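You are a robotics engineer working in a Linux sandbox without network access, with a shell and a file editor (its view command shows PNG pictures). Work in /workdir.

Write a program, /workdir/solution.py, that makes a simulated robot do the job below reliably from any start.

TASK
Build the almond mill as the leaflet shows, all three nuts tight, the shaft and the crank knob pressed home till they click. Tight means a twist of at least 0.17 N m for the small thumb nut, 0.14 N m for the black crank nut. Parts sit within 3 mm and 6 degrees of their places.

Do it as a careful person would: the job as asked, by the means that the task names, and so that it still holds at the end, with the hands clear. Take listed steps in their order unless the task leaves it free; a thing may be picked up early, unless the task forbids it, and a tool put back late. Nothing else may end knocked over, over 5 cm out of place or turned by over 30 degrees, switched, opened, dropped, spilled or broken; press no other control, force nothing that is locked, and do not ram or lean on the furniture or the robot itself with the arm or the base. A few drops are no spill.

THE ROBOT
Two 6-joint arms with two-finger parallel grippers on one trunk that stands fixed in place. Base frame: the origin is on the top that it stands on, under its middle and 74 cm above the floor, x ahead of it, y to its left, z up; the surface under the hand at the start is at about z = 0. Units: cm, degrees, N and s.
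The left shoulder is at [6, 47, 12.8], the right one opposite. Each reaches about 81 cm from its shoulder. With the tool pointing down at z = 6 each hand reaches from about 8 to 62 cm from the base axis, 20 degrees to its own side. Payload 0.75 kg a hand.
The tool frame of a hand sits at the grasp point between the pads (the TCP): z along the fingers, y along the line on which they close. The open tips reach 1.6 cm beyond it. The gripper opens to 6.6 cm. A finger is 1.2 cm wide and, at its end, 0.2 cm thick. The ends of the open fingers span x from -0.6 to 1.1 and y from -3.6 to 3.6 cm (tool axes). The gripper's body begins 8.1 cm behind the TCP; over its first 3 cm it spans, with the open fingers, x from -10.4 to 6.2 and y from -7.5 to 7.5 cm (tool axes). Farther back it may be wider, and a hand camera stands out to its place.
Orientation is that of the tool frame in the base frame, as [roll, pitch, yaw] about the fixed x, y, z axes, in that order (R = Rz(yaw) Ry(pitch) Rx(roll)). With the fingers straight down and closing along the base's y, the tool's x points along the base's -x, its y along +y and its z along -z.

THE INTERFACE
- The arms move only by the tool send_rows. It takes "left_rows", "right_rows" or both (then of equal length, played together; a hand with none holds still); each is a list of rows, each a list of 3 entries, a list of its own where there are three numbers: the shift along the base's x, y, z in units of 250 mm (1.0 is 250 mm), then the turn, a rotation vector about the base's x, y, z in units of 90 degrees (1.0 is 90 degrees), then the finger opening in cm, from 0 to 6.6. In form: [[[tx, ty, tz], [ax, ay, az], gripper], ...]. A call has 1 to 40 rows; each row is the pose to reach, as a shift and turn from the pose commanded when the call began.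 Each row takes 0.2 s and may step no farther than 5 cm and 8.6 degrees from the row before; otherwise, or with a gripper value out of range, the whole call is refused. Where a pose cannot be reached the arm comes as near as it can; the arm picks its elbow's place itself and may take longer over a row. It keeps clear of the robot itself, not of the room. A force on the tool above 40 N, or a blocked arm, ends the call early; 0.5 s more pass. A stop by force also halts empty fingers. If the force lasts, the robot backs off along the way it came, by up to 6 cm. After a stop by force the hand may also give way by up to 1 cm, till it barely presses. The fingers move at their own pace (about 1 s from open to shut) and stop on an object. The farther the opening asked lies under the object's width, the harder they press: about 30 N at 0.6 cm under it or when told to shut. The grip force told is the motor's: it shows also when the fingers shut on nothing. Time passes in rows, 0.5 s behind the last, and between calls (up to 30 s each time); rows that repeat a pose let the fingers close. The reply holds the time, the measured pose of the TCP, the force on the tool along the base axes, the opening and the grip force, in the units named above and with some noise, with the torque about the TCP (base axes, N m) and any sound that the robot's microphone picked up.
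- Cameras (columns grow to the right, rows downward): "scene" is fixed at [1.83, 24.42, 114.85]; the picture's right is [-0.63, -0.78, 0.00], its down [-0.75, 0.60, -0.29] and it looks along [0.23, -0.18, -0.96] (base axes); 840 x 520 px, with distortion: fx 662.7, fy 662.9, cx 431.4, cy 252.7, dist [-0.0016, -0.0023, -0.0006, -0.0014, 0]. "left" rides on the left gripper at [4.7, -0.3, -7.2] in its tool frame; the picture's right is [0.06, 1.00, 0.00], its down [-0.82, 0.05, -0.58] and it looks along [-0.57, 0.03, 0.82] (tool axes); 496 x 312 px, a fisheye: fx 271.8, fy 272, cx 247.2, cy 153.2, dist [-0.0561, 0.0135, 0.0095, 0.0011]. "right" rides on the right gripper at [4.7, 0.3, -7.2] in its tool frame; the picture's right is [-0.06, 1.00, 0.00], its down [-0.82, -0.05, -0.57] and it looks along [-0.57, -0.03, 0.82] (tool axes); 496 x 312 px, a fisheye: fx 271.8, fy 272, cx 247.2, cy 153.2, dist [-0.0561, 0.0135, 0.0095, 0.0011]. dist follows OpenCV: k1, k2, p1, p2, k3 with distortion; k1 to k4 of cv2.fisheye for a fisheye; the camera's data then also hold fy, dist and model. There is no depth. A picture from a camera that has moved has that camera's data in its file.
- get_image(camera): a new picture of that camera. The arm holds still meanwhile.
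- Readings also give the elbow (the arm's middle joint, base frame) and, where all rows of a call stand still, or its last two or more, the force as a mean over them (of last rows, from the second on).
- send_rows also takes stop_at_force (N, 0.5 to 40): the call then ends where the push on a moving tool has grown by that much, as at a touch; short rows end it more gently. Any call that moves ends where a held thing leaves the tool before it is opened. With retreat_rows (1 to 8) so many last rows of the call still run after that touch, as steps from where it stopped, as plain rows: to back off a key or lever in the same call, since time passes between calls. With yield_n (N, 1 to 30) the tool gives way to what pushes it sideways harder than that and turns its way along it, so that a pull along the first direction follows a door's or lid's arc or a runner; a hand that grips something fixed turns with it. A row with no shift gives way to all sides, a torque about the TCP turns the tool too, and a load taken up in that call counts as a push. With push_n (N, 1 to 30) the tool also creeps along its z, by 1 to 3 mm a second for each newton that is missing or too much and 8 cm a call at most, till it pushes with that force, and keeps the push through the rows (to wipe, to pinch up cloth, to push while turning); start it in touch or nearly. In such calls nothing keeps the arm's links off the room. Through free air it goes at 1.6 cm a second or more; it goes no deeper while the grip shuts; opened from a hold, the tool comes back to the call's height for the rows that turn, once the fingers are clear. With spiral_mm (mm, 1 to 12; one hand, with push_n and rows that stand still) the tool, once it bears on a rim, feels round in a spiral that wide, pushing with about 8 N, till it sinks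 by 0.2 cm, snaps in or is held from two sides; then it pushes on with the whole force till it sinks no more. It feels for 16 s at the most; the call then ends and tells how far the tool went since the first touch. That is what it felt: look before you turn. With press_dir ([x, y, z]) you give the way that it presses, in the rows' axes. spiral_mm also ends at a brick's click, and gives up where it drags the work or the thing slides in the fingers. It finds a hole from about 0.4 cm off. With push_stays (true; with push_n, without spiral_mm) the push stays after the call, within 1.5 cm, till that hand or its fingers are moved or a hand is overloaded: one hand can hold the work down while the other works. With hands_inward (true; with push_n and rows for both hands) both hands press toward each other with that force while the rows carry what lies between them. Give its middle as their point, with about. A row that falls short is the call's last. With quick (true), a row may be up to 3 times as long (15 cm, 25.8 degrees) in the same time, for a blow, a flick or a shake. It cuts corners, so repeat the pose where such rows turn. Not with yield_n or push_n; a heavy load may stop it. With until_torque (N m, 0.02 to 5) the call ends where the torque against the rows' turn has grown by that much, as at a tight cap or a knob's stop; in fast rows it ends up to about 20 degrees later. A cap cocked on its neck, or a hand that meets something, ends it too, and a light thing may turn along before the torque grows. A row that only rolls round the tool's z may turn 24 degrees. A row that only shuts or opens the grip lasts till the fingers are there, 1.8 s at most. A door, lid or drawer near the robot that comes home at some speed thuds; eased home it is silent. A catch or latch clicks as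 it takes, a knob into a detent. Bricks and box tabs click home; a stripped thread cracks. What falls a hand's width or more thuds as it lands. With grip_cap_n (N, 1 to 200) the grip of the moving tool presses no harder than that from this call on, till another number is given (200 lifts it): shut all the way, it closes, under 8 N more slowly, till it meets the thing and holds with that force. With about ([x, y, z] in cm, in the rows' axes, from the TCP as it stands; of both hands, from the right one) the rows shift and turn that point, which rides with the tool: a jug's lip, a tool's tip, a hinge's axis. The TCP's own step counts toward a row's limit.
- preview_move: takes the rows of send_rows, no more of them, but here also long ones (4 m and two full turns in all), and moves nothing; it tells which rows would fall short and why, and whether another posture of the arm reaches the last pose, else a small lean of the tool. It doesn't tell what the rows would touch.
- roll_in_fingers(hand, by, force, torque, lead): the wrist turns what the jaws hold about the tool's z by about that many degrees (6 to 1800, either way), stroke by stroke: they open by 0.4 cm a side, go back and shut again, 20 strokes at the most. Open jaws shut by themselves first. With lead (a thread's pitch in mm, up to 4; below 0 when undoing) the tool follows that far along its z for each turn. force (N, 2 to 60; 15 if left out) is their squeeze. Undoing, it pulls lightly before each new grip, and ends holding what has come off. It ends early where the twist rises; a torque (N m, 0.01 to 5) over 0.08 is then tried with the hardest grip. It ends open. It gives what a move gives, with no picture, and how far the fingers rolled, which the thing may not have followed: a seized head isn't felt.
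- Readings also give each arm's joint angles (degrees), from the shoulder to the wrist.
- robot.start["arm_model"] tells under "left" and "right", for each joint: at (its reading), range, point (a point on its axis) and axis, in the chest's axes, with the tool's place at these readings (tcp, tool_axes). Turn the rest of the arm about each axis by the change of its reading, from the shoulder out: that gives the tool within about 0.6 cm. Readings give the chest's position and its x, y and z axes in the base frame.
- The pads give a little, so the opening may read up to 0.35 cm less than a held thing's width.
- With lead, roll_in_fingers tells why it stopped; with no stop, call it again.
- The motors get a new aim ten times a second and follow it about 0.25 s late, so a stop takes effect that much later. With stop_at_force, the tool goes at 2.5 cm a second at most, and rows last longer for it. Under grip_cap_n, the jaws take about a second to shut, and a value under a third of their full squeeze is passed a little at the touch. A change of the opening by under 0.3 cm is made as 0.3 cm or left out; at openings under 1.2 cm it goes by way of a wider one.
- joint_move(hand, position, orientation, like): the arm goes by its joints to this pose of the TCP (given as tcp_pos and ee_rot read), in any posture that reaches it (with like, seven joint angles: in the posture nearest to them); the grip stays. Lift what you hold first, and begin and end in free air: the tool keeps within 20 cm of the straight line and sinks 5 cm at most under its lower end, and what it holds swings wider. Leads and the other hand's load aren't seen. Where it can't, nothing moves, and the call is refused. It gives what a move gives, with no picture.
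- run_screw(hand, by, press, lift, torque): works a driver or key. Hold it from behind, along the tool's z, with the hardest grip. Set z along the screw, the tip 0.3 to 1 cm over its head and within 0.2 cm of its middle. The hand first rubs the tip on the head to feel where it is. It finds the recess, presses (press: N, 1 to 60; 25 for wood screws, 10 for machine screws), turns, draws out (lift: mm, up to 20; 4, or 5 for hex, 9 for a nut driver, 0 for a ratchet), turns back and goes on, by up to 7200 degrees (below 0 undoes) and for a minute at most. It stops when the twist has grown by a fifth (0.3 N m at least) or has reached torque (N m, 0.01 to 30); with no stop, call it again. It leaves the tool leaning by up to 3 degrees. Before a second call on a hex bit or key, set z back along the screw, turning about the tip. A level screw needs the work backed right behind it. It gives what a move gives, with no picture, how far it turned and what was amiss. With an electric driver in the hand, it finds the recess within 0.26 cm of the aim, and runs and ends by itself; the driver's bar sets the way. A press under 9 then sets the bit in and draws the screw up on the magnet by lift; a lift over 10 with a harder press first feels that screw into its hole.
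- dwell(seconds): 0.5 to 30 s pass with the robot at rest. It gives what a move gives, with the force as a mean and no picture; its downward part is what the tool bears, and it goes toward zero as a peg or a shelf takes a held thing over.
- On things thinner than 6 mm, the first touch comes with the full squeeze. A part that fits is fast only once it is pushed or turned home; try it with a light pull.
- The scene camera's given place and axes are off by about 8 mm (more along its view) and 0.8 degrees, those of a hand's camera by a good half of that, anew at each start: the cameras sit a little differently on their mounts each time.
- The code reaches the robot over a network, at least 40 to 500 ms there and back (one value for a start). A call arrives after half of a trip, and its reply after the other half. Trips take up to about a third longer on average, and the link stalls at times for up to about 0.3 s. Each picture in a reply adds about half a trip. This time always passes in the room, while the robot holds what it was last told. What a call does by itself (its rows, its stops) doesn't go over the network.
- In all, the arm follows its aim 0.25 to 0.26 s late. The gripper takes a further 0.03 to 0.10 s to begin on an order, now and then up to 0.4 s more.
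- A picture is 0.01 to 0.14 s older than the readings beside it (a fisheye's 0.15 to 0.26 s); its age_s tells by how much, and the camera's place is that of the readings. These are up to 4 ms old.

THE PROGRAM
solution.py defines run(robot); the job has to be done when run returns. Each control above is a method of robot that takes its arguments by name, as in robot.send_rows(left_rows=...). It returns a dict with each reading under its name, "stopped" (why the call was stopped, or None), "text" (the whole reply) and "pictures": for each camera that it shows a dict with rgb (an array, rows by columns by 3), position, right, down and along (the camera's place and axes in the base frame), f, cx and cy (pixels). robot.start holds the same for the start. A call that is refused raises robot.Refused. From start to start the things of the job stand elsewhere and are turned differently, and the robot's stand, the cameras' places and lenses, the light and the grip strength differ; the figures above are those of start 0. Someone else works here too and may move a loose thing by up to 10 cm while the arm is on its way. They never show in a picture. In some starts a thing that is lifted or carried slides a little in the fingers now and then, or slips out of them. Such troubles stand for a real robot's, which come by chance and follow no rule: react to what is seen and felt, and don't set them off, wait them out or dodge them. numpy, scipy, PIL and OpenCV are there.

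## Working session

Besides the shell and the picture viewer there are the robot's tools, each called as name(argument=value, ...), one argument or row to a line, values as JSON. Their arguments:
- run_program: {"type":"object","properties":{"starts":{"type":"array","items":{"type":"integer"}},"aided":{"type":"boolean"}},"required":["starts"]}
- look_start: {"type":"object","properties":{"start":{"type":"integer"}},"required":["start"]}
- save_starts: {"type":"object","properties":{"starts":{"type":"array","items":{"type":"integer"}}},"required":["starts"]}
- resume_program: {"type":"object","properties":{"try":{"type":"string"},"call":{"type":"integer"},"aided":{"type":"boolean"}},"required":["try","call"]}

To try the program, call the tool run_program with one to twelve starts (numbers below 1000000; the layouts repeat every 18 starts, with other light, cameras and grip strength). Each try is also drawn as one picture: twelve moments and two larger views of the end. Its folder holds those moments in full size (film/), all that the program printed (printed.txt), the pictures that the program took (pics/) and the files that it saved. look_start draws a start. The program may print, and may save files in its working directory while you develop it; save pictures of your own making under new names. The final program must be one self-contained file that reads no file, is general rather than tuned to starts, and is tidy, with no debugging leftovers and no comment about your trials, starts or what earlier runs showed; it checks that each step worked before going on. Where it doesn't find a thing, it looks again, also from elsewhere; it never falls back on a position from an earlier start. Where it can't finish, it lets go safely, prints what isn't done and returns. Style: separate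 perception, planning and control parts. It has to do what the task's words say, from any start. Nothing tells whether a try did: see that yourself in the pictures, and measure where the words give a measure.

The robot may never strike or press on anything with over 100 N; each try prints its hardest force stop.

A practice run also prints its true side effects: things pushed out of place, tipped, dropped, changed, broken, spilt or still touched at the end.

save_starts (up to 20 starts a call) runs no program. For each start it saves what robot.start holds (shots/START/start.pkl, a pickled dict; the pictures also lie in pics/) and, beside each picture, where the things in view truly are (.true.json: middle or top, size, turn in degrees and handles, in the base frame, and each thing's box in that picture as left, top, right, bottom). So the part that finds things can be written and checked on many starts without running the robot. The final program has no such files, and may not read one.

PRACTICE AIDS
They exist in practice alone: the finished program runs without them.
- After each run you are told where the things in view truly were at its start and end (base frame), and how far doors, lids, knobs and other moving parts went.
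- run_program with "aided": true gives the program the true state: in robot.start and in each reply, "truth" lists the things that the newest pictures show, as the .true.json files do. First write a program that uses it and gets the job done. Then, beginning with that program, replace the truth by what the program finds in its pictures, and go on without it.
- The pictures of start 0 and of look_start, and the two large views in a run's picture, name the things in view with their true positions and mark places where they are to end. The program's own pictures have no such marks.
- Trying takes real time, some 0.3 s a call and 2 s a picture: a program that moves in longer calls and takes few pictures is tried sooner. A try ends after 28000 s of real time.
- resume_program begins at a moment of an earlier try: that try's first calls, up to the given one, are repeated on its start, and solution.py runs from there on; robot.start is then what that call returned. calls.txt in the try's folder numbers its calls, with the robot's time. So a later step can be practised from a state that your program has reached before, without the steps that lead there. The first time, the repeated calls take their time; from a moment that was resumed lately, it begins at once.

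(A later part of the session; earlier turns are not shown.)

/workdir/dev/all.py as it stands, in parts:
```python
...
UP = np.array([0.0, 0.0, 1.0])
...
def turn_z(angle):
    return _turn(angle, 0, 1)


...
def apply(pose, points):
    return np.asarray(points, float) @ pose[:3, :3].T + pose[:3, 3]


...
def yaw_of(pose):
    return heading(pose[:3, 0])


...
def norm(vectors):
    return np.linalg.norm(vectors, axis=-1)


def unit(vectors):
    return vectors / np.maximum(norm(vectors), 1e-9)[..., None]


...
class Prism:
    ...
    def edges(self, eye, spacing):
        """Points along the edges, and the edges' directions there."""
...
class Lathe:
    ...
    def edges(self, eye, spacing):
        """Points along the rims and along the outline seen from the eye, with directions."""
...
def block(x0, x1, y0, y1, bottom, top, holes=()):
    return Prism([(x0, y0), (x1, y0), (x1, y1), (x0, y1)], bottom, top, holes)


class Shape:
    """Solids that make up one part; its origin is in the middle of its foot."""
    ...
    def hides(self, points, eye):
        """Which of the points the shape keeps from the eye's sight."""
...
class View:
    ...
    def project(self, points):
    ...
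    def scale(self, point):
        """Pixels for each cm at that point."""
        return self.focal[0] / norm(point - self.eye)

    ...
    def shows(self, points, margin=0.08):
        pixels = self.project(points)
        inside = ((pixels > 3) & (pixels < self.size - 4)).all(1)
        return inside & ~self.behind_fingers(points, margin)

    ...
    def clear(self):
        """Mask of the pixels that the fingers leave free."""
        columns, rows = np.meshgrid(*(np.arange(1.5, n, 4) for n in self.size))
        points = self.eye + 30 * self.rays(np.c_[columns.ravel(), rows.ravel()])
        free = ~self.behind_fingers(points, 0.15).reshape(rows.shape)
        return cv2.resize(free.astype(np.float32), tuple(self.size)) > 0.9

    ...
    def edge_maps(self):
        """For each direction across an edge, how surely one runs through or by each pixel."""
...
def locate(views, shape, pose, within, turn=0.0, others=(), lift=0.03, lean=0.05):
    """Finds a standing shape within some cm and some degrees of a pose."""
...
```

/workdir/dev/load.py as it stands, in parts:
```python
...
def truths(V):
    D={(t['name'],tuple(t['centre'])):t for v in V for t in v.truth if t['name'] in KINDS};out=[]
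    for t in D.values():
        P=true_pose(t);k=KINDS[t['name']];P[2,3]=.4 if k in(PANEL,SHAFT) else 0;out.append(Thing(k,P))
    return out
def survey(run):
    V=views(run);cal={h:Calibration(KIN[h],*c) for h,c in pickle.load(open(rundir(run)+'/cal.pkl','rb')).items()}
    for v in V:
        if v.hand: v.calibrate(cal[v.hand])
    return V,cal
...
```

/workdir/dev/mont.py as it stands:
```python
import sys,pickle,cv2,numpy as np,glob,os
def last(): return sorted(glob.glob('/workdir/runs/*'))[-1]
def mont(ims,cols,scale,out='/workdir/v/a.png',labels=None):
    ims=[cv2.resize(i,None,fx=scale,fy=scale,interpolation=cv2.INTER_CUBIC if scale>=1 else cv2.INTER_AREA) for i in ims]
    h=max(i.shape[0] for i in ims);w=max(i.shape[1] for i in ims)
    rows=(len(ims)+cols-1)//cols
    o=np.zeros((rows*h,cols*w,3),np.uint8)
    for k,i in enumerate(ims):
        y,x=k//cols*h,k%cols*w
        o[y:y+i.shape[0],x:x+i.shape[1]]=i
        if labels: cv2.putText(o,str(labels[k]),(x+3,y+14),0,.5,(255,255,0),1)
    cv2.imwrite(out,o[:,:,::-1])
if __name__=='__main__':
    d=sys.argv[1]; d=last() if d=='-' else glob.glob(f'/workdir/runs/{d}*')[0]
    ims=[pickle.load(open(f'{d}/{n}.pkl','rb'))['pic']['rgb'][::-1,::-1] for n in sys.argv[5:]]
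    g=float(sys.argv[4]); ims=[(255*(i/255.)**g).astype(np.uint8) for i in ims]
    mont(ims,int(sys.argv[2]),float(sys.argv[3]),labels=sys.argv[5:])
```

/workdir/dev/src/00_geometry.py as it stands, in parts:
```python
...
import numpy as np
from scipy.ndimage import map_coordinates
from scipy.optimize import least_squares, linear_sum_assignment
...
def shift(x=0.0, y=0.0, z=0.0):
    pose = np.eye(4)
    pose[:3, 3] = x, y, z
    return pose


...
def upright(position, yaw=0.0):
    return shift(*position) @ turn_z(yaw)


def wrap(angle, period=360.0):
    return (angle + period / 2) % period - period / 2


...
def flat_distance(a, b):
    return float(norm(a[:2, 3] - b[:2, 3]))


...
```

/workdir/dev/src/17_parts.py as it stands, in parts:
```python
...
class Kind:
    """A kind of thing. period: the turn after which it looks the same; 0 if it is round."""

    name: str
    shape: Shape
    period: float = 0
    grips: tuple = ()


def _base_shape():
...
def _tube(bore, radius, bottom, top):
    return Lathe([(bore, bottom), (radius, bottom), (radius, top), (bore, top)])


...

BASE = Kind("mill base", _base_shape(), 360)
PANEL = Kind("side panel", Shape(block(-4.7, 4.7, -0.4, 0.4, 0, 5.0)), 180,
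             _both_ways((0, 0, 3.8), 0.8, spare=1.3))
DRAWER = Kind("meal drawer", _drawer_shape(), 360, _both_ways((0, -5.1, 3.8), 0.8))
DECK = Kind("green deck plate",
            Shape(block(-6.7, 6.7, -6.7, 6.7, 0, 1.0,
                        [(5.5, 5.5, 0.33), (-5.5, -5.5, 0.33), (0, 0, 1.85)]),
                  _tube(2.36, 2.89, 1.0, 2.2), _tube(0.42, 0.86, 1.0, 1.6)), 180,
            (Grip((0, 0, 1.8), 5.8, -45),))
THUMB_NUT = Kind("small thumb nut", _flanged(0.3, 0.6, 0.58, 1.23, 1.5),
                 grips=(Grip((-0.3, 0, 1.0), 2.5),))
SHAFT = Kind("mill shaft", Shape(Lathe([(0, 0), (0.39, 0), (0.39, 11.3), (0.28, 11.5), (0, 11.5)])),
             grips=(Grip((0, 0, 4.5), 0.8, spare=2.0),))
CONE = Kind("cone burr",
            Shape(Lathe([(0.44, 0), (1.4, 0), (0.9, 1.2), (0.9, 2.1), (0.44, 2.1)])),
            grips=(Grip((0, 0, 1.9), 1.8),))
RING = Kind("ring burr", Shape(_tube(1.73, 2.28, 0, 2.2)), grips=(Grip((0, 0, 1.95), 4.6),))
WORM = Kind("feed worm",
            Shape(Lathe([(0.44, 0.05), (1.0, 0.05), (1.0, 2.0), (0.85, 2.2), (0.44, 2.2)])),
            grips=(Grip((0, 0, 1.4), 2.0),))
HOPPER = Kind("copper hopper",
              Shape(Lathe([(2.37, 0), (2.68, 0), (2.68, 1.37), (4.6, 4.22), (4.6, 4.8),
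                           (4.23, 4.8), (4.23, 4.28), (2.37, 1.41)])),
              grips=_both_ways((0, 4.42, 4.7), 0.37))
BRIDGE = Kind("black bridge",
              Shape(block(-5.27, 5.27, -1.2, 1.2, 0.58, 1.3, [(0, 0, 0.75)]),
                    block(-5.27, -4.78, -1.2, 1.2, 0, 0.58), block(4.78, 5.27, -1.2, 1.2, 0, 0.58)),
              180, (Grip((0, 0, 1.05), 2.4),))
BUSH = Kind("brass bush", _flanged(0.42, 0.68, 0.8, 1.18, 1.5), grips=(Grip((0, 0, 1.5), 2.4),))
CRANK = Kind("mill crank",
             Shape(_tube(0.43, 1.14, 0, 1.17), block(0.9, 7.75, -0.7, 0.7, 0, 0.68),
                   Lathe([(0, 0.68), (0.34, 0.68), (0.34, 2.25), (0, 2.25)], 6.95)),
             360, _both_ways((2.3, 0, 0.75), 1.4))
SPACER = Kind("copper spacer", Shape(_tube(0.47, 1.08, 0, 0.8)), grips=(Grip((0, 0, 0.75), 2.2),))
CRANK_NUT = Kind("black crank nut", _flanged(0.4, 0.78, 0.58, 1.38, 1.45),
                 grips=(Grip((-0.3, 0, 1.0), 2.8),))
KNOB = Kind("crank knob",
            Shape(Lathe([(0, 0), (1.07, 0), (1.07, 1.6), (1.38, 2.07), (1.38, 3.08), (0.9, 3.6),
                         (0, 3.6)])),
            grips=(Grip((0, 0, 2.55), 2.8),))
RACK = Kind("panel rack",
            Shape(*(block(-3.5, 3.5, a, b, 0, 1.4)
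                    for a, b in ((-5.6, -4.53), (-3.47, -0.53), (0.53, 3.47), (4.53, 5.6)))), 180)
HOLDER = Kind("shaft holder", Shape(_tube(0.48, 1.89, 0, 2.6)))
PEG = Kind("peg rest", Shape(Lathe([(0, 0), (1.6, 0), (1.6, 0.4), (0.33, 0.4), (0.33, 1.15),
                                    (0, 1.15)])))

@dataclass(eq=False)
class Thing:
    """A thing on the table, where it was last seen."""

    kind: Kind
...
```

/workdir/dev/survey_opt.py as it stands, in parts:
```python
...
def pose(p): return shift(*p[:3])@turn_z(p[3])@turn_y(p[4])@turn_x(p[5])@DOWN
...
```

View /workdir/v/a.png

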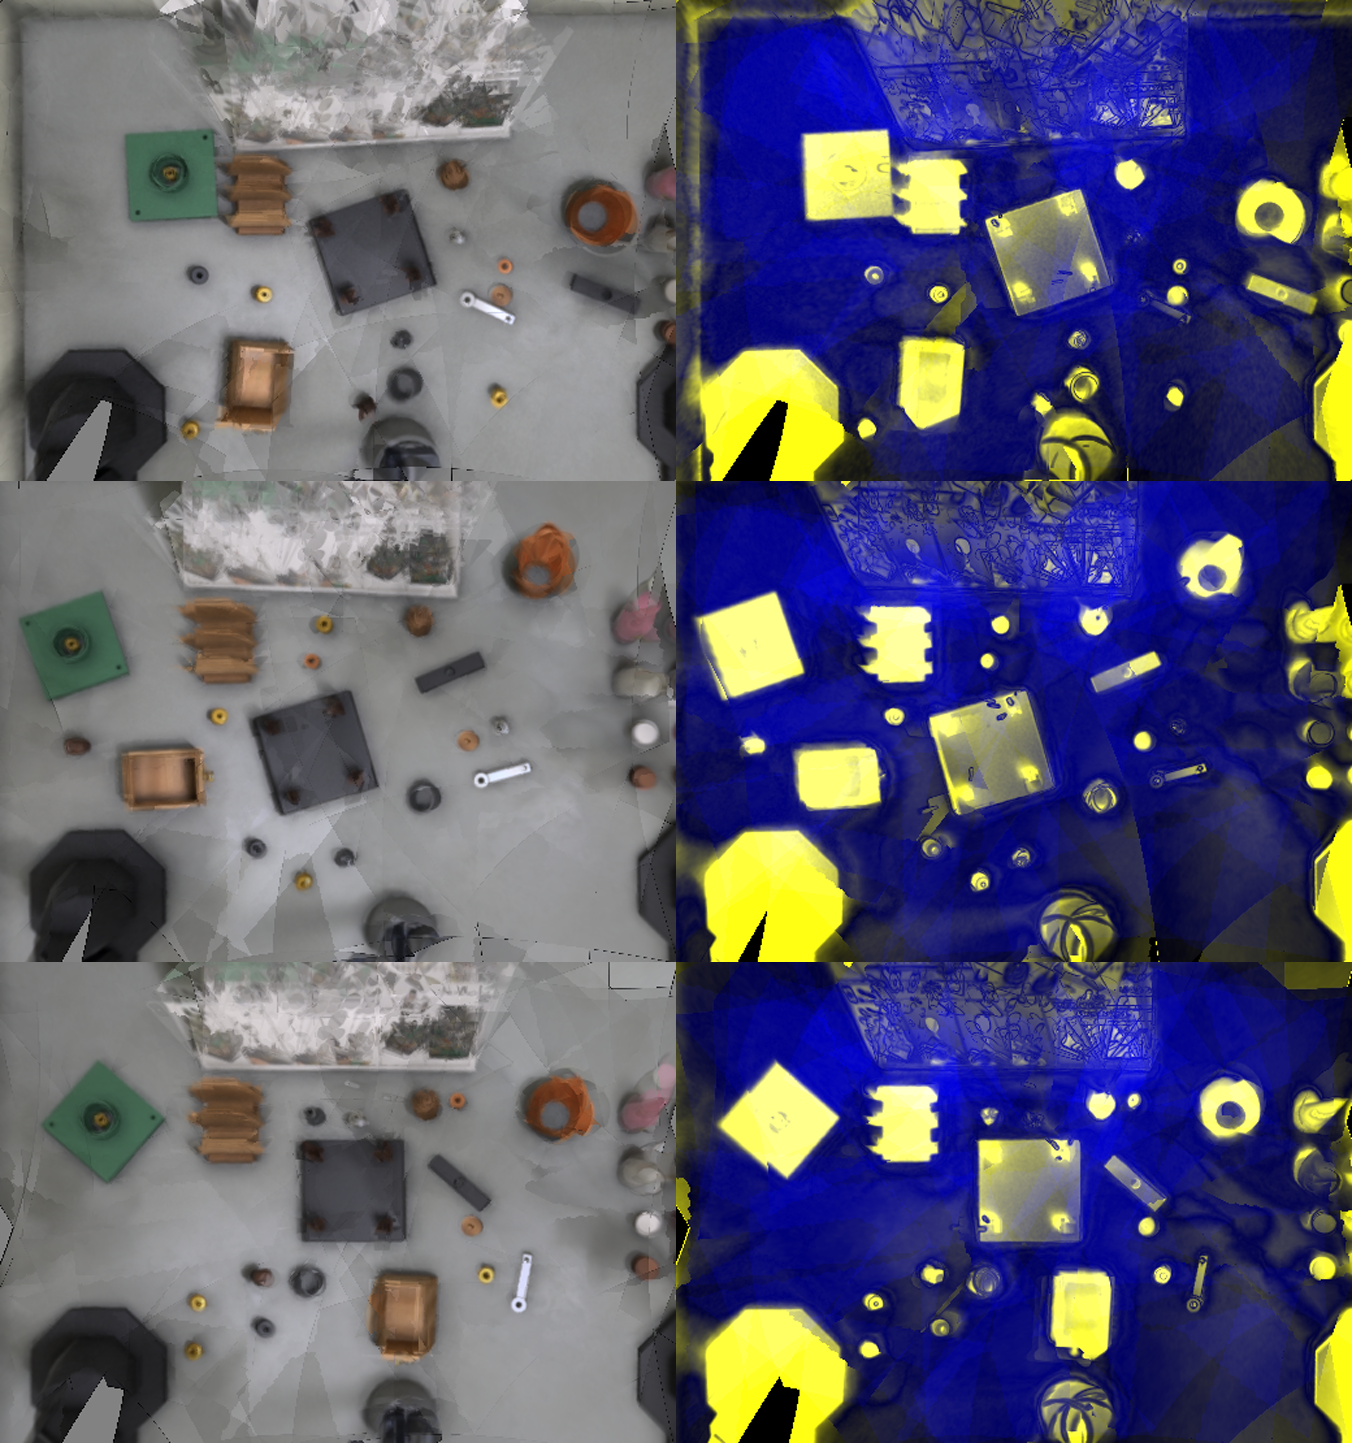

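```bash
cd /workdir/dev; cat > src/24_table.py <<'E'

CELL = 0.25
TABLE = ((-4.0, 70.0), (-42.0, 62.0))


class TableMap:
    """What views agree on about a stretch of the table, as if seen from straight above.

    For each cell: the three tones against the bare table's, and how busy it is with edges.
    """

    def __init__(self, views, bounds=TABLE):
        axes = [np.arange(*span, CELL) for span in bounds]
        self.points = np.stack(np.meshgrid(*axes, [0.8], indexing="ij"), -1)[:, :, 0]
        layers = [np.full((*self.points.shape[:2], 4), np.nan, np.float32)]
        for view in views:
            pixels = view.project(self.points).astype(np.float32)
            seen = cv2.remap(view.clear.astype(np.uint8), pixels, None, cv2.INTER_NEAREST) > 0
            seen &= unit(view.eye - self.points)[..., 2] > 0.5
            if seen.sum() > 1000:
                size = 0.35 * view.scale(self.points[seen].mean(0))
                busy = cv2.GaussianBlur(view.edge_maps.max(0), (0, 0), size)
                layer = cv2.remap(np.dstack([view.tones, busy]), pixels, None, cv2.INTER_LINEAR)
                layer -= self._bare_table(view, busy)
                layer[~seen] = np.nan
                layers.append(layer)
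        ranked = np.sort(layers, axis=0)
        self.sightings = np.isfinite(ranked[..., 0]).sum(0)
        middles = np.array([np.maximum(self.sightings - 1, 0), self.sightings])[..., None] // 2
        self.looks = np.nan_to_num(np.take_along_axis(ranked, middles, 0).mean(0))

    @staticmethod
    def _bare_table(view, busy):
        """The most common look among the lighter pixels that lie on no edge."""
        looks = np.dstack([view.tones, busy])[view.clear][::7]
        return np.median(looks[looks[:, 0] > np.percentile(looks[:, 0], 25)], axis=0)


def footprint(shape, yaw):
    """The cells that a shape covers when it stands in the middle of a square of them."""
    steps = np.arange(-np.ceil(shape.radius + 1), np.ceil(shape.radius + 1) + 0.01, CELL)
    points = np.stack(np.meshgrid(steps, steps, [-1.0], indexing="ij"), -1).reshape(-1, 3)
    return shape.hides(apply(turn_z(-yaw), points), 1e4 * UP).reshape(len(steps), -1)
E
cat > t.py <<'E'
from load import *
from multiprocessing import Pool
def one(s):
    V,cal=survey(f'023_start{s}');T=truths(V);V=[v for v in V if v.hand and v.opening>6];M=TableMap(V);o=[]
    for t in T:
        c=apply(t.pose,t.kind.shape.middle);w=sorted([v for v in V if v.shows(c[None],.2)[0]],key=lambda v:norm(v.eye-c))[:5]
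        f=locate(w,t.kind.shape,t.pose,1.0,2 if t.kind.period else 0)
        m=footprint(t.kind.shape,yaw_of(f.pose));i=np.argwhere(m)-len(m)//2+np.rint((f.pose[:2,3]-(-4,-42))/CELL).astype(int)
        i=np.clip(i,0,np.array(M.looks.shape[:2])-1);x=M.looks[i[:,0],i[:,1]];o.append((t.kind.name,np.r_[np.median(x,0),x.std(0),f.support,len(w)]))
    return o,M.looks
with Pool(2) as p: R=p.map(one,range(18,30))
D={}
for o,_ in R:
    for n,x in o: D.setdefault(n,[]).append(x)
for n,x in D.items(): x=np.array(x);print(f'{n:17}',len(x),x[:,:4].mean(0),'between',x[:,:4].std(0),'within',x[:,4:8].mean(0),'sup %.2f %.2f'%(x[:,8].mean(),x[:,8].min()),x[:,9].min())
mont([np.dstack([np.clip(l[...,3]*500,0,255)]*3).astype(np.uint8)[::-1,::-1] for _,l in R[:6]],3,1)
E
time python3 t.py
```

```text
mill base         12 [-0.64  0.   -0.06  0.07] between [0.06 0.   0.01 0.02] within [0.18 0.04 0.06 0.16] sup 0.75 0.64 3.0
side panel        36 [-0.56  0.24  0.37  0.36] between [0.14 0.01 0.02 0.05] within [0.06 0.02 0.03 0.05] sup 0.75 0.60 4.0
meal drawer       12 [-0.3   0.23  0.33  0.34] between [0.06 0.01 0.03 0.03] within [0.3  0.03 0.06 0.14] sup 0.81 0.69 2.0
green deck plate  12 [-0.52 -0.33  0.02  0.13] between [0.06 0.01 0.01 0.03] within [0.13 0.05 0.05 0.16] sup 0.83 0.74 5.0
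cone burr         12 [-0.69 -0.   -0.02  0.5 ] between [0.09 0.   0.01 0.03] within [0.16 0.01 0.02 0.05] sup 0.71 0.63 4.0
ring burr         12 [-0.69 -0.01 -0.03  0.49] between [0.06 0.   0.   0.03] within [0.17 0.01 0.01 0.04] sup 0.77 0.66 3.0
feed worm         12 [-0.09  0.01 -0.    0.55] between [0.1  0.01 0.02 0.03] within [0.19 0.01 0.04 0.03] sup 0.63 0.50 3.0
copper hopper     12 [-0.76  0.44  0.58  0.33] between [0.06 0.06 0.07 0.03] within [0.17 0.17 0.22 0.07] sup 0.76 0.67 4.0
black bridge      12 [-0.54  0.   -0.06  0.23] between [0.11 0.   0.01 0.02] within [0.1  0.   0.01 0.14] sup 0.80 0.71 4.0
brass bush        12 [-0.25  0.17  0.64  0.43] between [0.24 0.06 0.14 0.03] within [0.17 0.04 0.14 0.04] sup 0.79 0.70 4.0
mill crank        12 [ 0.28 -0.   -0.04  0.43] between [0.13 0.01 0.03 0.05] within [0.17 0.01 0.03 0.13] sup 0.78 0.71 2.0
copper spacer     12 [-0.05  0.28  0.38  0.47] between [0.25 0.1  0.13 0.03] within [0.1  0.05 0.08 0.04] sup 0.83 0.73 4.0
small thumb nut   24 [-0.3   0.18  0.67  0.48] between [0.2  0.04 0.12 0.03] within [0.18 0.04 0.13 0.04] sup 0.78 0.63 1.0
mill shaft        2 [-0.48  0.26  0.38  0.3 ] between [0.01 0.   0.01 0.  ] within [0.02 0.   0.01 0.04] sup 0.55 0.49 5.0
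real	0m21.873s
user	0m40.671s
sys	0m1.202s
```

View /workdir/v/a.png

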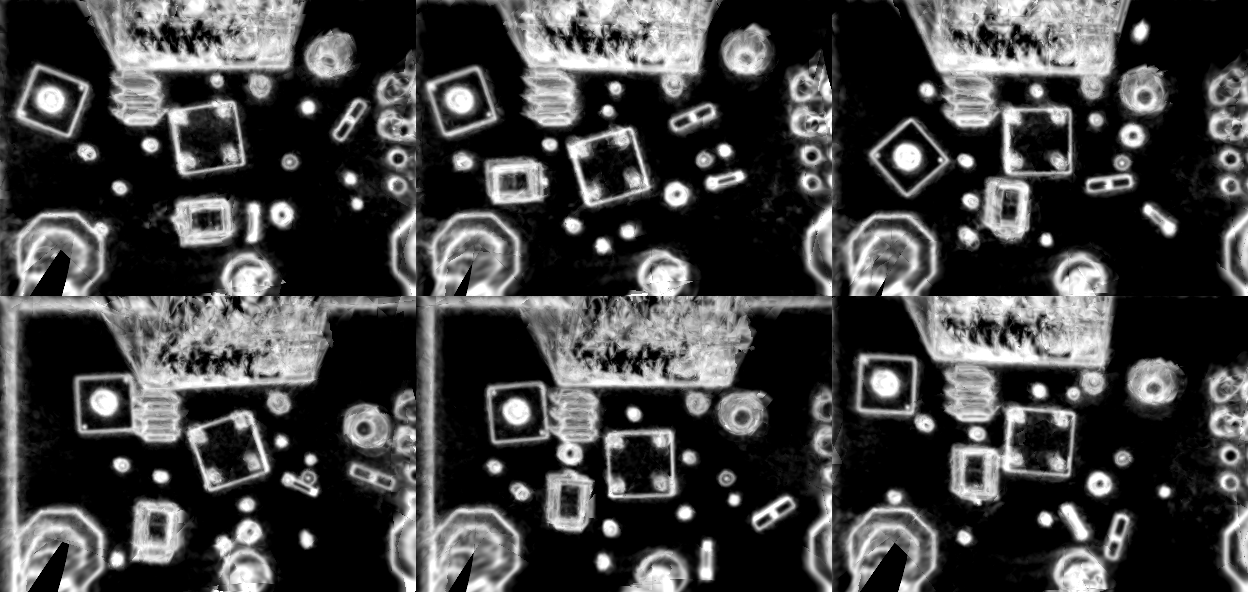

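```bash
cd /workdir/dev; python3 - <<'E'
s=open('src/17_parts.py').read()
s=s.replace('''    """A kind of thing. period: the turn after which it looks the same; 0 if it is round."""

    name: str
    shape: Shape
''','''    """A kind of thing. period: the turn after which it looks the same; 0 if it is round."""

    name: str
    look: tuple
    shape: Shape
''')
s=s.replace('''BASE = Kind("mill base", _base_shape(), 360)''','''# Looks from above, against the table's: lighter, redder, yellower, and richer in edges.
BLACK, IRON, SILVER = (-0.6, 0, -0.06, 0.15), (-0.65, 0, -0.03, 0.48), (0.1, 0, -0.02, 0.5)
BRASS, COPPER, GREEN = (-0.28, 0.18, 0.65, 0.45), (-0.4, 0.36, 0.48, 0.4), (-0.5, -0.33, 0, 0.13)
BEECH, WALNUT = (-0.4, 0.24, 0.35, 0.35), (-0.85, 0.2, 0.18, 0.4)

BASE = Kind("mill base", BLACK, _base_shape(), 360)''')
for n,l in [('side panel','BEECH'),('meal drawer','BEECH'),('green deck plate','GREEN'),('small thumb nut','BRASS'),('mill shaft','SILVER'),('cone burr','IRON'),('ring burr','IRON'),('feed worm','SILVER'),('copper hopper','COPPER'),('black bridge','BLACK'),('brass bush','BRASS'),('mill crank','SILVER'),('copper spacer','COPPER'),('black crank nut','IRON'),('crank knob','WALNUT'),('panel rack','BEECH'),('shaft holder','BEECH'),('peg rest','BEECH')]:
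    s=s.replace(f'Kind("{n}",',f'Kind("{n}", {l},')
s=s.replace('''

@dataclass(eq=False)
class Thing:''','''
# Rests are found together with the parts that stand in them.
FULL_RACK = Kind("rack of panels", BEECH,
                 Shape(*RACK.shape.solids,
                       *(block(-4.7, 4.7, y - 0.4, y + 0.4, 0.4, 5.4) for y in (-4, 0, 4))), 180)
FULL_HOLDER = Kind("shaft in its holder", BEECH,
                   Shape(*HOLDER.shape.solids, _tube(0, 0.39, 0.4, 11.8)))
CONTENTS = {FULL_RACK: [(RACK, shift())] + [(PANEL, shift(0, y, 0.4)) for y in (-4, 0, 4)],
            FULL_HOLDER: [(HOLDER, shift()), (SHAFT, shift(z=0.4))]}


@dataclass(eq=False)
class Thing:''')
open('src/17_parts.py','w').write(s)
s=open('src/24_table.py').read()
s=s.replace('''

def footprint(''','''
    def covered(self, things, margin):
        """Mask of the cells on or near the things."""
        mask = np.zeros(self.sightings.shape, np.uint8)
        for thing in things:
            cells = (apply(thing.pose, thing.kind.shape.hull) - self.points[0, 0])[:, 1::-1] / CELL
            cv2.fillConvexPoly(mask, cv2.convexHull(np.rint(cells).astype(np.int32)), 1)
        return cv2.distanceTransform(1 - mask, cv2.DIST_L2, 3) * CELL <= margin

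    def candidates(self, kind, count, known):
        """The likeliest poses of a kind away from the known things, each with its likeness."""
        look = np.array(kind.look)
        leeway = np.array([0.4, 0.06, 0.08, 0.2]) + np.abs(look) * (0, 0.3, 0.3, 0)
        like, bare = (np.exp(-0.5 * (off ** 2).sum(2))
                      for off in ((self.looks - look) / leeway, self.looks / (0.25, 0.1, 0.1, 0.2)))
        like = (like * (1 - bare) * ~self.covered(known, 0.2)).astype(np.float32)
        yaws = np.arange(0, kind.period or 1, 6.0)
        scores = []
        for yaw in yaws:
            inside = footprint(kind.shape, yaw).astype(np.uint8)
            gap = cv2.distanceTransform(1 - binary_fill_holes(inside).astype(np.uint8), cv2.DIST_L2, 3)
            around = (gap > 1.5) & (gap < 4)
            scores.append(cv2.filter2D(like, -1, inside / inside.sum() - around / around.sum()))
        best, turn, found = np.max(scores, 0), np.argmax(scores, 0), []
        while len(found) < count and best.max() > 0.12:
            cell = np.unravel_index(best.argmax(), best.shape)
            found.append((best[cell], upright(self.points[cell][:2], yaws[turn[cell]])))
            best[norm(self.points - self.points[cell]) < max(2, kind.shape.radius)] = 0
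        return found


def footprint(''')
s+='''

def nearest_views(views, shape, pose, count=5):
    middle = apply(pose, shape.middle)
    shown = [view for view in views if view.shows(apply(pose, shape.hull), 0.2).mean() > 0.5]
    return sorted(shown, key=lambda view: norm(view.eye - middle))[:count]


def bodies_near(things, pose, but=None):
    return [thing.body for thing in things
            if thing is not but and flat_distance(thing.pose, pose) < 8 + thing.kind.shape.radius]


def best_quarter(views, kind, pose, others):
    """The best fit near a pose, among the quarter turns that cover about the same ground."""
    shape, fits = kind.shape, []
    length, width, _ = shape.high - shape.low
    for yaw in range(0, int(kind.period) or 1, 90 if abs(length - width) < 3 else 180):
        turned = pose @ shift(*shape.middle) @ turn_z(yaw) @ shift(*-shape.middle)
        fits.append(locate(views, shape, turned, 0.6 + 0.1 * shape.height, 4 * bool(kind.period), others))
    return max(fits, key=lambda fit: fit.support)


def recognise(views, table, wanted, known):
    """One thing for each wanted kind that the views show beside the known things."""
    sites, offers = [], []
    for kind in dict.fromkeys(wanted):
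        for likeness, pose in table.candidates(kind, wanted.count(kind) + 3, known):
            near = nearest_views(views, kind.shape, pose)
            if near:
                fit = best_quarter(near, kind, pose, bodies_near(known, pose))
                site = next((number for number, other in enumerate(sites)
                             if flat_distance(other, fit.pose) < 1.8), len(sites))
                sites[site:site + 1] = [fit.pose]
                offers.append((kind, site, fit.support + 0.3 * likeness, fit, likeness))
    scores = np.zeros((len(wanted), len(sites)))
    poses = {}
    for kind, site, score, fit, _ in sorted(offers, key=lambda offer: offer[2]):
        scores[[other is kind for other in wanted], site] = score
        poses[kind, site] = fit.pose
    return [Thing(wanted[row], poses[wanted[row], site])
            for row, site in zip(*linear_sum_assignment(-scores)) if scores[row, site] > 0.5], offers
'''
open('src/24_table.py','w').write(s)
s=open('src/00_geometry.py').read()
s=s.replace("import map_coordinates","import binary_fill_holes, map_coordinates")
open('src/00_geometry.py','w').write(s)
E
cat > rec.py <<'E'
from load import *
from multiprocessing import Pool
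BIG=[BASE,DECK,DRAWER,FULL_RACK,HOPPER];SMALL=[FULL_HOLDER,PEG,THUMB_NUT,THUMB_NUT,CONE,RING,WORM,BRIDGE,BUSH,CRANK,SPACER,CRANK_NUT,KNOB]
def one(s):
    V,cal=survey(f'023_start{s}');T=truths(V);V=[v for v in V if v.hand and v.opening>6];t0=time.time();M=TableMap(V);K=[];O=[]
    for w in (BIG,SMALL):
        k,o=recognise(V,M,w,K);K+=k;O+=o
    out=f'{s} n={len(K)} t={time.time()-t0:.0f}'
    for t in K:
        me=[o for o in O if o[3].pose is t.pose][0];tr=[x for x in T if x.kind is t.kind]
        rival=max([o[2] for o in O if o[1]==me[1] and o[0] is not t.kind],default=0);other=max([o[2] for o in O if o[0] is t.kind and not any(flat_distance(o[3].pose,k.pose)<1.8 for k in K)],default=0)
        e=min([(flat_distance(x.pose,t.pose),abs(wrap(yaw_of(x.pose)-yaw_of(t.pose),t.kind.period or 1))) for x in tr],default=(0,0))
        bad=e[0]>1.5 or e[1]>4
        if bad or me[2]<.78 or me[2]-other<.15 or me[2]-rival<.02: out+=f'\n   {"BAD" if bad else ""} {t.kind.name} {t.pose[:2,3]} sup {me[3].support:.2f} like {me[4]:.2f} = {me[2]:.2f} rival {rival:.2f} elsewhere {other:.2f} err {np.array(e)}'
    L,a,b,_=np.moveaxis(M.looks,2,0);im=np.clip(np.exp(np.dstack([L+a/2+b/3,L-a/2+b/3,L-2*b/3]))*150-20,0,255).astype(np.uint8)[::-1,::-1].copy()
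    for t in K: cv2.putText(im,t.kind.name.split()[-1][:4] if t.kind not in(CONE,RING,CRANK_NUT) else t.kind.name[:4],(int((62-t.pose[1,3])*4)+4,int((70-t.pose[0,3])*4)),0,.35,(255,255,0),1)
    pickle.dump([(t.kind.name,t.pose) for t in K],open(f'/workdir/runs/023_start{s}/things.pkl','wb'))
    return out,im
with Pool(2) as p: R=p.map(one,range(18,30))
for o,_ in R: print(o)
mont([i for _,i in R],3,1.15)
E
time python3 rec.py
```

```text
18 n=16 t=18
    mill base [35.28  9.77] sup 0.76 like 0.50 = 0.91 rival 0.91 elsewhere 0.42 err [0.19 0.27]
    meal drawer [14.81 10.27] sup 0.81 like 0.39 = 0.92 rival 0.97 elsewhere 0.35 err [0.15 0.37]
    rack of panels [43.8  26.74] sup 0.37 like 0.48 = 0.51 rival 0.46 elsewhere 0.37 err [0 0]
    shaft in its holder [47.83 -3.32] sup 0.72 like 0.64 = 0.91 rival 0.91 elsewhere 0.47 err [0 0]
19 n=18 t=20
    mill base [28.12 13.26] sup 0.76 like 0.46 = 0.90 rival 0.94 elsewhere 0.42 err [0.56 1.14]
    meal drawer [24.16 37.38] sup 0.61 like 0.43 = 0.74 rival 1.00 elsewhere 0.40 err [1.3  1.03]
    rack of panels [43.74 27.29] sup 0.38 like 0.49 = 0.53 rival 0.98 elsewhere 0.38 err [0 0]
    copper hopper [ 55.02 -20.59] sup 0.72 like 0.26 = 0.80 rival 1.02 elsewhere 0.31 err [1.37 0.  ]
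    small thumb nut [ 8.25 15.06] sup 0.70 like 0.66 = 0.90 rival 0.89 elsewhere 0.44 err [0.36 0.  ]
    feed worm [ 32.03 -15.41] sup 0.59 like 0.45 = 0.72 rival 0.00 elsewhere 0.62 err [1.02 0.  ]
   BAD mill crank [53.04 -7.16] sup 0.43 like 0.44 = 0.56 rival 0.00 elsewhere 0.54 err [ 30.41 160.14]
20 n=17 t=20
    mill base [34.4  10.07] sup 0.82 like 0.45 = 0.95 rival 0.96 elsewhere 0.43 err [0.21 0.48]
    meal drawer [18.   17.44] sup 0.87 like 0.42 = 1.00 rival 1.06 elsewhere 0.41 err [0.21 0.98]
    rack of panels [43.5 26.7] sup 0.42 like 0.46 = 0.56 rival 0.52 elsewhere 0.36 err [0 0]
    shaft in its holder [47.61 -3.33] sup 0.78 like 0.61 = 0.96 rival 0.95 elsewhere 0.44 err [0 0]
    peg rest [ 29.11 -10.53] sup 0.82 like 0.76 = 1.04 rival 1.07 elsewhere 0.57 err [0 0]
    small thumb nut [47.14 37.85] sup 0.75 like 0.72 = 0.96 rival 0.99 elsewhere 0.34 err [0.44 0.  ]
   BAD copper spacer [12.22 18.7 ] sup 0.56 like 0.33 = 0.66 rival 0.00 elsewhere 0.42 err [10.56  0.  ]
21 n=17 t=20
    meal drawer [11.73 22.17] sup 0.80 like 0.39 = 0.92 rival 1.03 elsewhere 0.33 err [0.08 0.75]
    copper hopper [ 36.53 -29.39] sup 0.67 like 0.21 = 0.73 rival 0.53 elsewhere 0.41 err [0.56 0.  ]
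    small thumb nut [ 3.85 32.49] sup 0.80 like 0.68 = 1.01 rival 1.04 elsewhere 0.22 err [0.25 0.  ]
    feed worm [33.4  -8.42] sup 0.49 like 0.54 = 0.65 rival 0.00 elsewhere 0.48 err [0.43 0.  ]
    brass bush [  8.87 -14.91] sup 0.73 like 0.74 = 0.95 rival 1.01 elsewhere 0.47 err [0.47 0.  ]
22 n=16 t=19
    copper hopper [ 39.45 -19.66] sup 0.80 like 0.26 = 0.88 rival 1.06 elsewhere 0.33 err [0.16 0.  ]
    small thumb nut [ 3.27 14.86] sup 0.74 like 0.74 = 0.96 rival 0.98 elsewhere 0.42 err [0.24 0.  ]
    feed worm [15.36 -5.43] sup 0.60 like 0.51 = 0.75 rival 0.00 elsewhere 0.54 err [0.34 0.  ]
23 n=16 t=20
    green deck plate [47.71 48.16] sup 0.84 like 0.60 = 1.02 rival 1.05 elsewhere 0.00 err [0.04 0.09]
    meal drawer [25.42 25.76] sup 0.84 like 0.32 = 0.94 rival 1.03 elsewhere 0.38 err [0.17 0.2 ]
    rack of panels [43.83 26.45] sup 0.39 like 0.50 = 0.54 rival 1.04 elsewhere 0.38 err [0 0]
    shaft in its holder [47.71 -3.56] sup 0.69 like 0.60 = 0.88 rival 0.97 elsewhere 0.50 err [0 0]
    small thumb nut [ 9.32 28.56] sup 0.82 like 0.71 = 1.04 rival 1.02 elsewhere 0.33 err [0.26 0.  ]
24 n=16 t=20
    meal drawer [16.1 -0.8] sup 0.76 like 0.44 = 0.89 rival 0.88 elsewhere 0.35 err [0.34 0.21]
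    rack of panels [43.91 26.42] sup 0.39 like 0.48 = 0.53 rival 0.94 elsewhere 0.38 err [0 0]
   BAD small thumb nut [ 21.77 -12.91] sup 0.73 like 0.57 = 0.90 rival 0.94 elsewhere 0.34 err [44.75  0.  ]
    feed worm [45.55  6.9 ] sup 0.56 like 0.32 = 0.65 rival 0.00 elsewhere 0.61 err [0.18 0.  ]
   BAD brass bush [10.   31.86] sup 0.68 like 0.65 = 0.88 rival 0.89 elsewhere 0.00 err [46.49  0.  ]
   BAD mill crank [54.35 -2.95] sup 0.46 like 0.41 = 0.58 rival 0.00 elsewhere 0.55 err [39.96 79.88]
25 n=16 t=19
    meal drawer [ 7.81 28.62] sup 0.85 like 0.47 = 1.00 rival 1.03 elsewhere 0.40 err [0.35 0.49]
    rack of panels [43.9  26.59] sup 0.45 like 0.50 = 0.60 rival 1.09 elsewhere 0.37 err [0 0]
    small thumb nut [20.17 42.51] sup 0.78 like 0.81 = 1.02 rival 1.03 elsewhere 0.54 err [0.35 0.  ]
    black crank nut [34.1  15.91] sup 0.41 like 0.43 = 0.54 rival 0.56 elsewhere 0.47 err [0 0]
26 n=16 t=18
    green deck plate [34.43 41.96] sup 0.86 like 0.67 = 1.07 rival 1.08 elsewhere 0.00 err [0.23 0.21]
    small thumb nut [19.2  27.73] sup 0.72 like 0.45 = 0.85 rival 0.97 elsewhere 0.00 err [0.11 0.  ]
    small thumb nut [ 3.57 34.07] sup 0.71 like 0.52 = 0.86 rival 1.02 elsewhere 0.00 err [0.14 0.  ]
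    brass bush [ 18.49 -17.21] sup 0.91 like 0.59 = 1.08 rival 1.07 elsewhere 0.00 err [0.09 0.  ]
27 n=16 t=22
    green deck plate [35.77 39.61] sup 0.74 like 0.70 = 0.95 rival 1.02 elsewhere 0.00 err [0.98 0.09]
   BAD meal drawer [20.25 24.38] sup 0.42 like 0.33 = 0.51 rival 1.08 elsewhere 0.39 err [  2.23 179.83]
    rack of panels [38.72 21.85] sup 0.73 like 0.62 = 0.92 rival 0.90 elsewhere 0.34 err [0 0]
    copper hopper [ 37.87 -21.88] sup 0.85 like 0.24 = 0.92 rival 0.92 elsewhere 0.32 err [0.58 0.  ]
    small thumb nut [ 0.07 31.27] sup 0.74 like 0.55 = 0.90 rival 0.92 elsewhere 0.45 err [1.01 0.  ]
    ring burr [17.42 -4.18] sup 0.77 like 0.49 = 0.92 rival 0.92 elsewhere 0.44 err [0.81 0.  ]
   BAD feed worm [  8.14 -11.96] sup 0.48 like 0.42 = 0.61 rival 0.00 elsewhere 0.60 err [8.68 0.  ]
   BAD brass bush [23.24 38.91] sup 0.76 like 0.85 = 1.02 rival 1.01 elsewhere 0.00 err [70.52  0.  ]
   BAD mill crank [ 48.43 -14.06] sup 0.47 like 0.52 = 0.62 rival 0.49 elsewhere 0.56 err [ 39.96 121.06]
    crank knob [ 8.99 33.46] sup 0.54 like 0.53 = 0.70 rival 0.00 elsewhere 0.58 err [0 0]
28 n=17 t=19
    mill base [32.67 11.04] sup 0.74 like 0.48 = 0.88 rival 0.99 elsewhere 0.44 err [0.27 0.02]
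   BAD meal drawer [22.72 -3.77] sup 0.49 like 0.39 = 0.61 rival 1.08 elsewhere 0.35 err [1.52 0.41]
    rack of panels [43.55 26.73] sup 0.39 like 0.48 = 0.54 rival 1.01 elsewhere 0.37 err [0 0]
    feed worm [ 46.8  -15.04] sup 0.61 like 0.40 = 0.73 rival 0.00 elsewhere 0.55 err [0.4 0. ]
    brass bush [18.72 15.48] sup 0.76 like 0.83 = 1.01 rival 1.01 elsewhere 0.43 err [0.26 0.  ]
   BAD mill crank [54.82 -3.49] sup 0.42 like 0.47 = 0.56 rival 0.00 elsewhere 0.54 err [46.76 74.59]
29 n=17 t=21
    mill base [34.72  9.87] sup 0.68 like 0.48 = 0.82 rival 0.91 elsewhere 0.44 err [0.17 0.14]
    meal drawer [16.23 16.18] sup 0.86 like 0.40 = 0.99 rival 1.05 elsewhere 0.48 err [0.21 0.76]
    rack of panels [48.69 26.42] sup 0.54 like 0.32 = 0.64 rival 0.98 elsewhere 0.55 err [0 0]
    peg rest [ 29.19 -10.42] sup 0.79 like 0.71 = 1.00 rival 1.05 elsewhere 0.63 err [0 0]
   BAD feed worm [ 24.99 -13.39] sup 0.37 like 0.59 = 0.55 rival 0.00 elsewhere 0.40 err [9.03 0.  ]
    black crank nut [26.18 -4.11] sup 0.42 like 0.38 = 0.53 rival 0.68 elsewhere 0.00 err [0 0]
real	2m0.291s
user	3m52.948s
sys	0m2.167s
```

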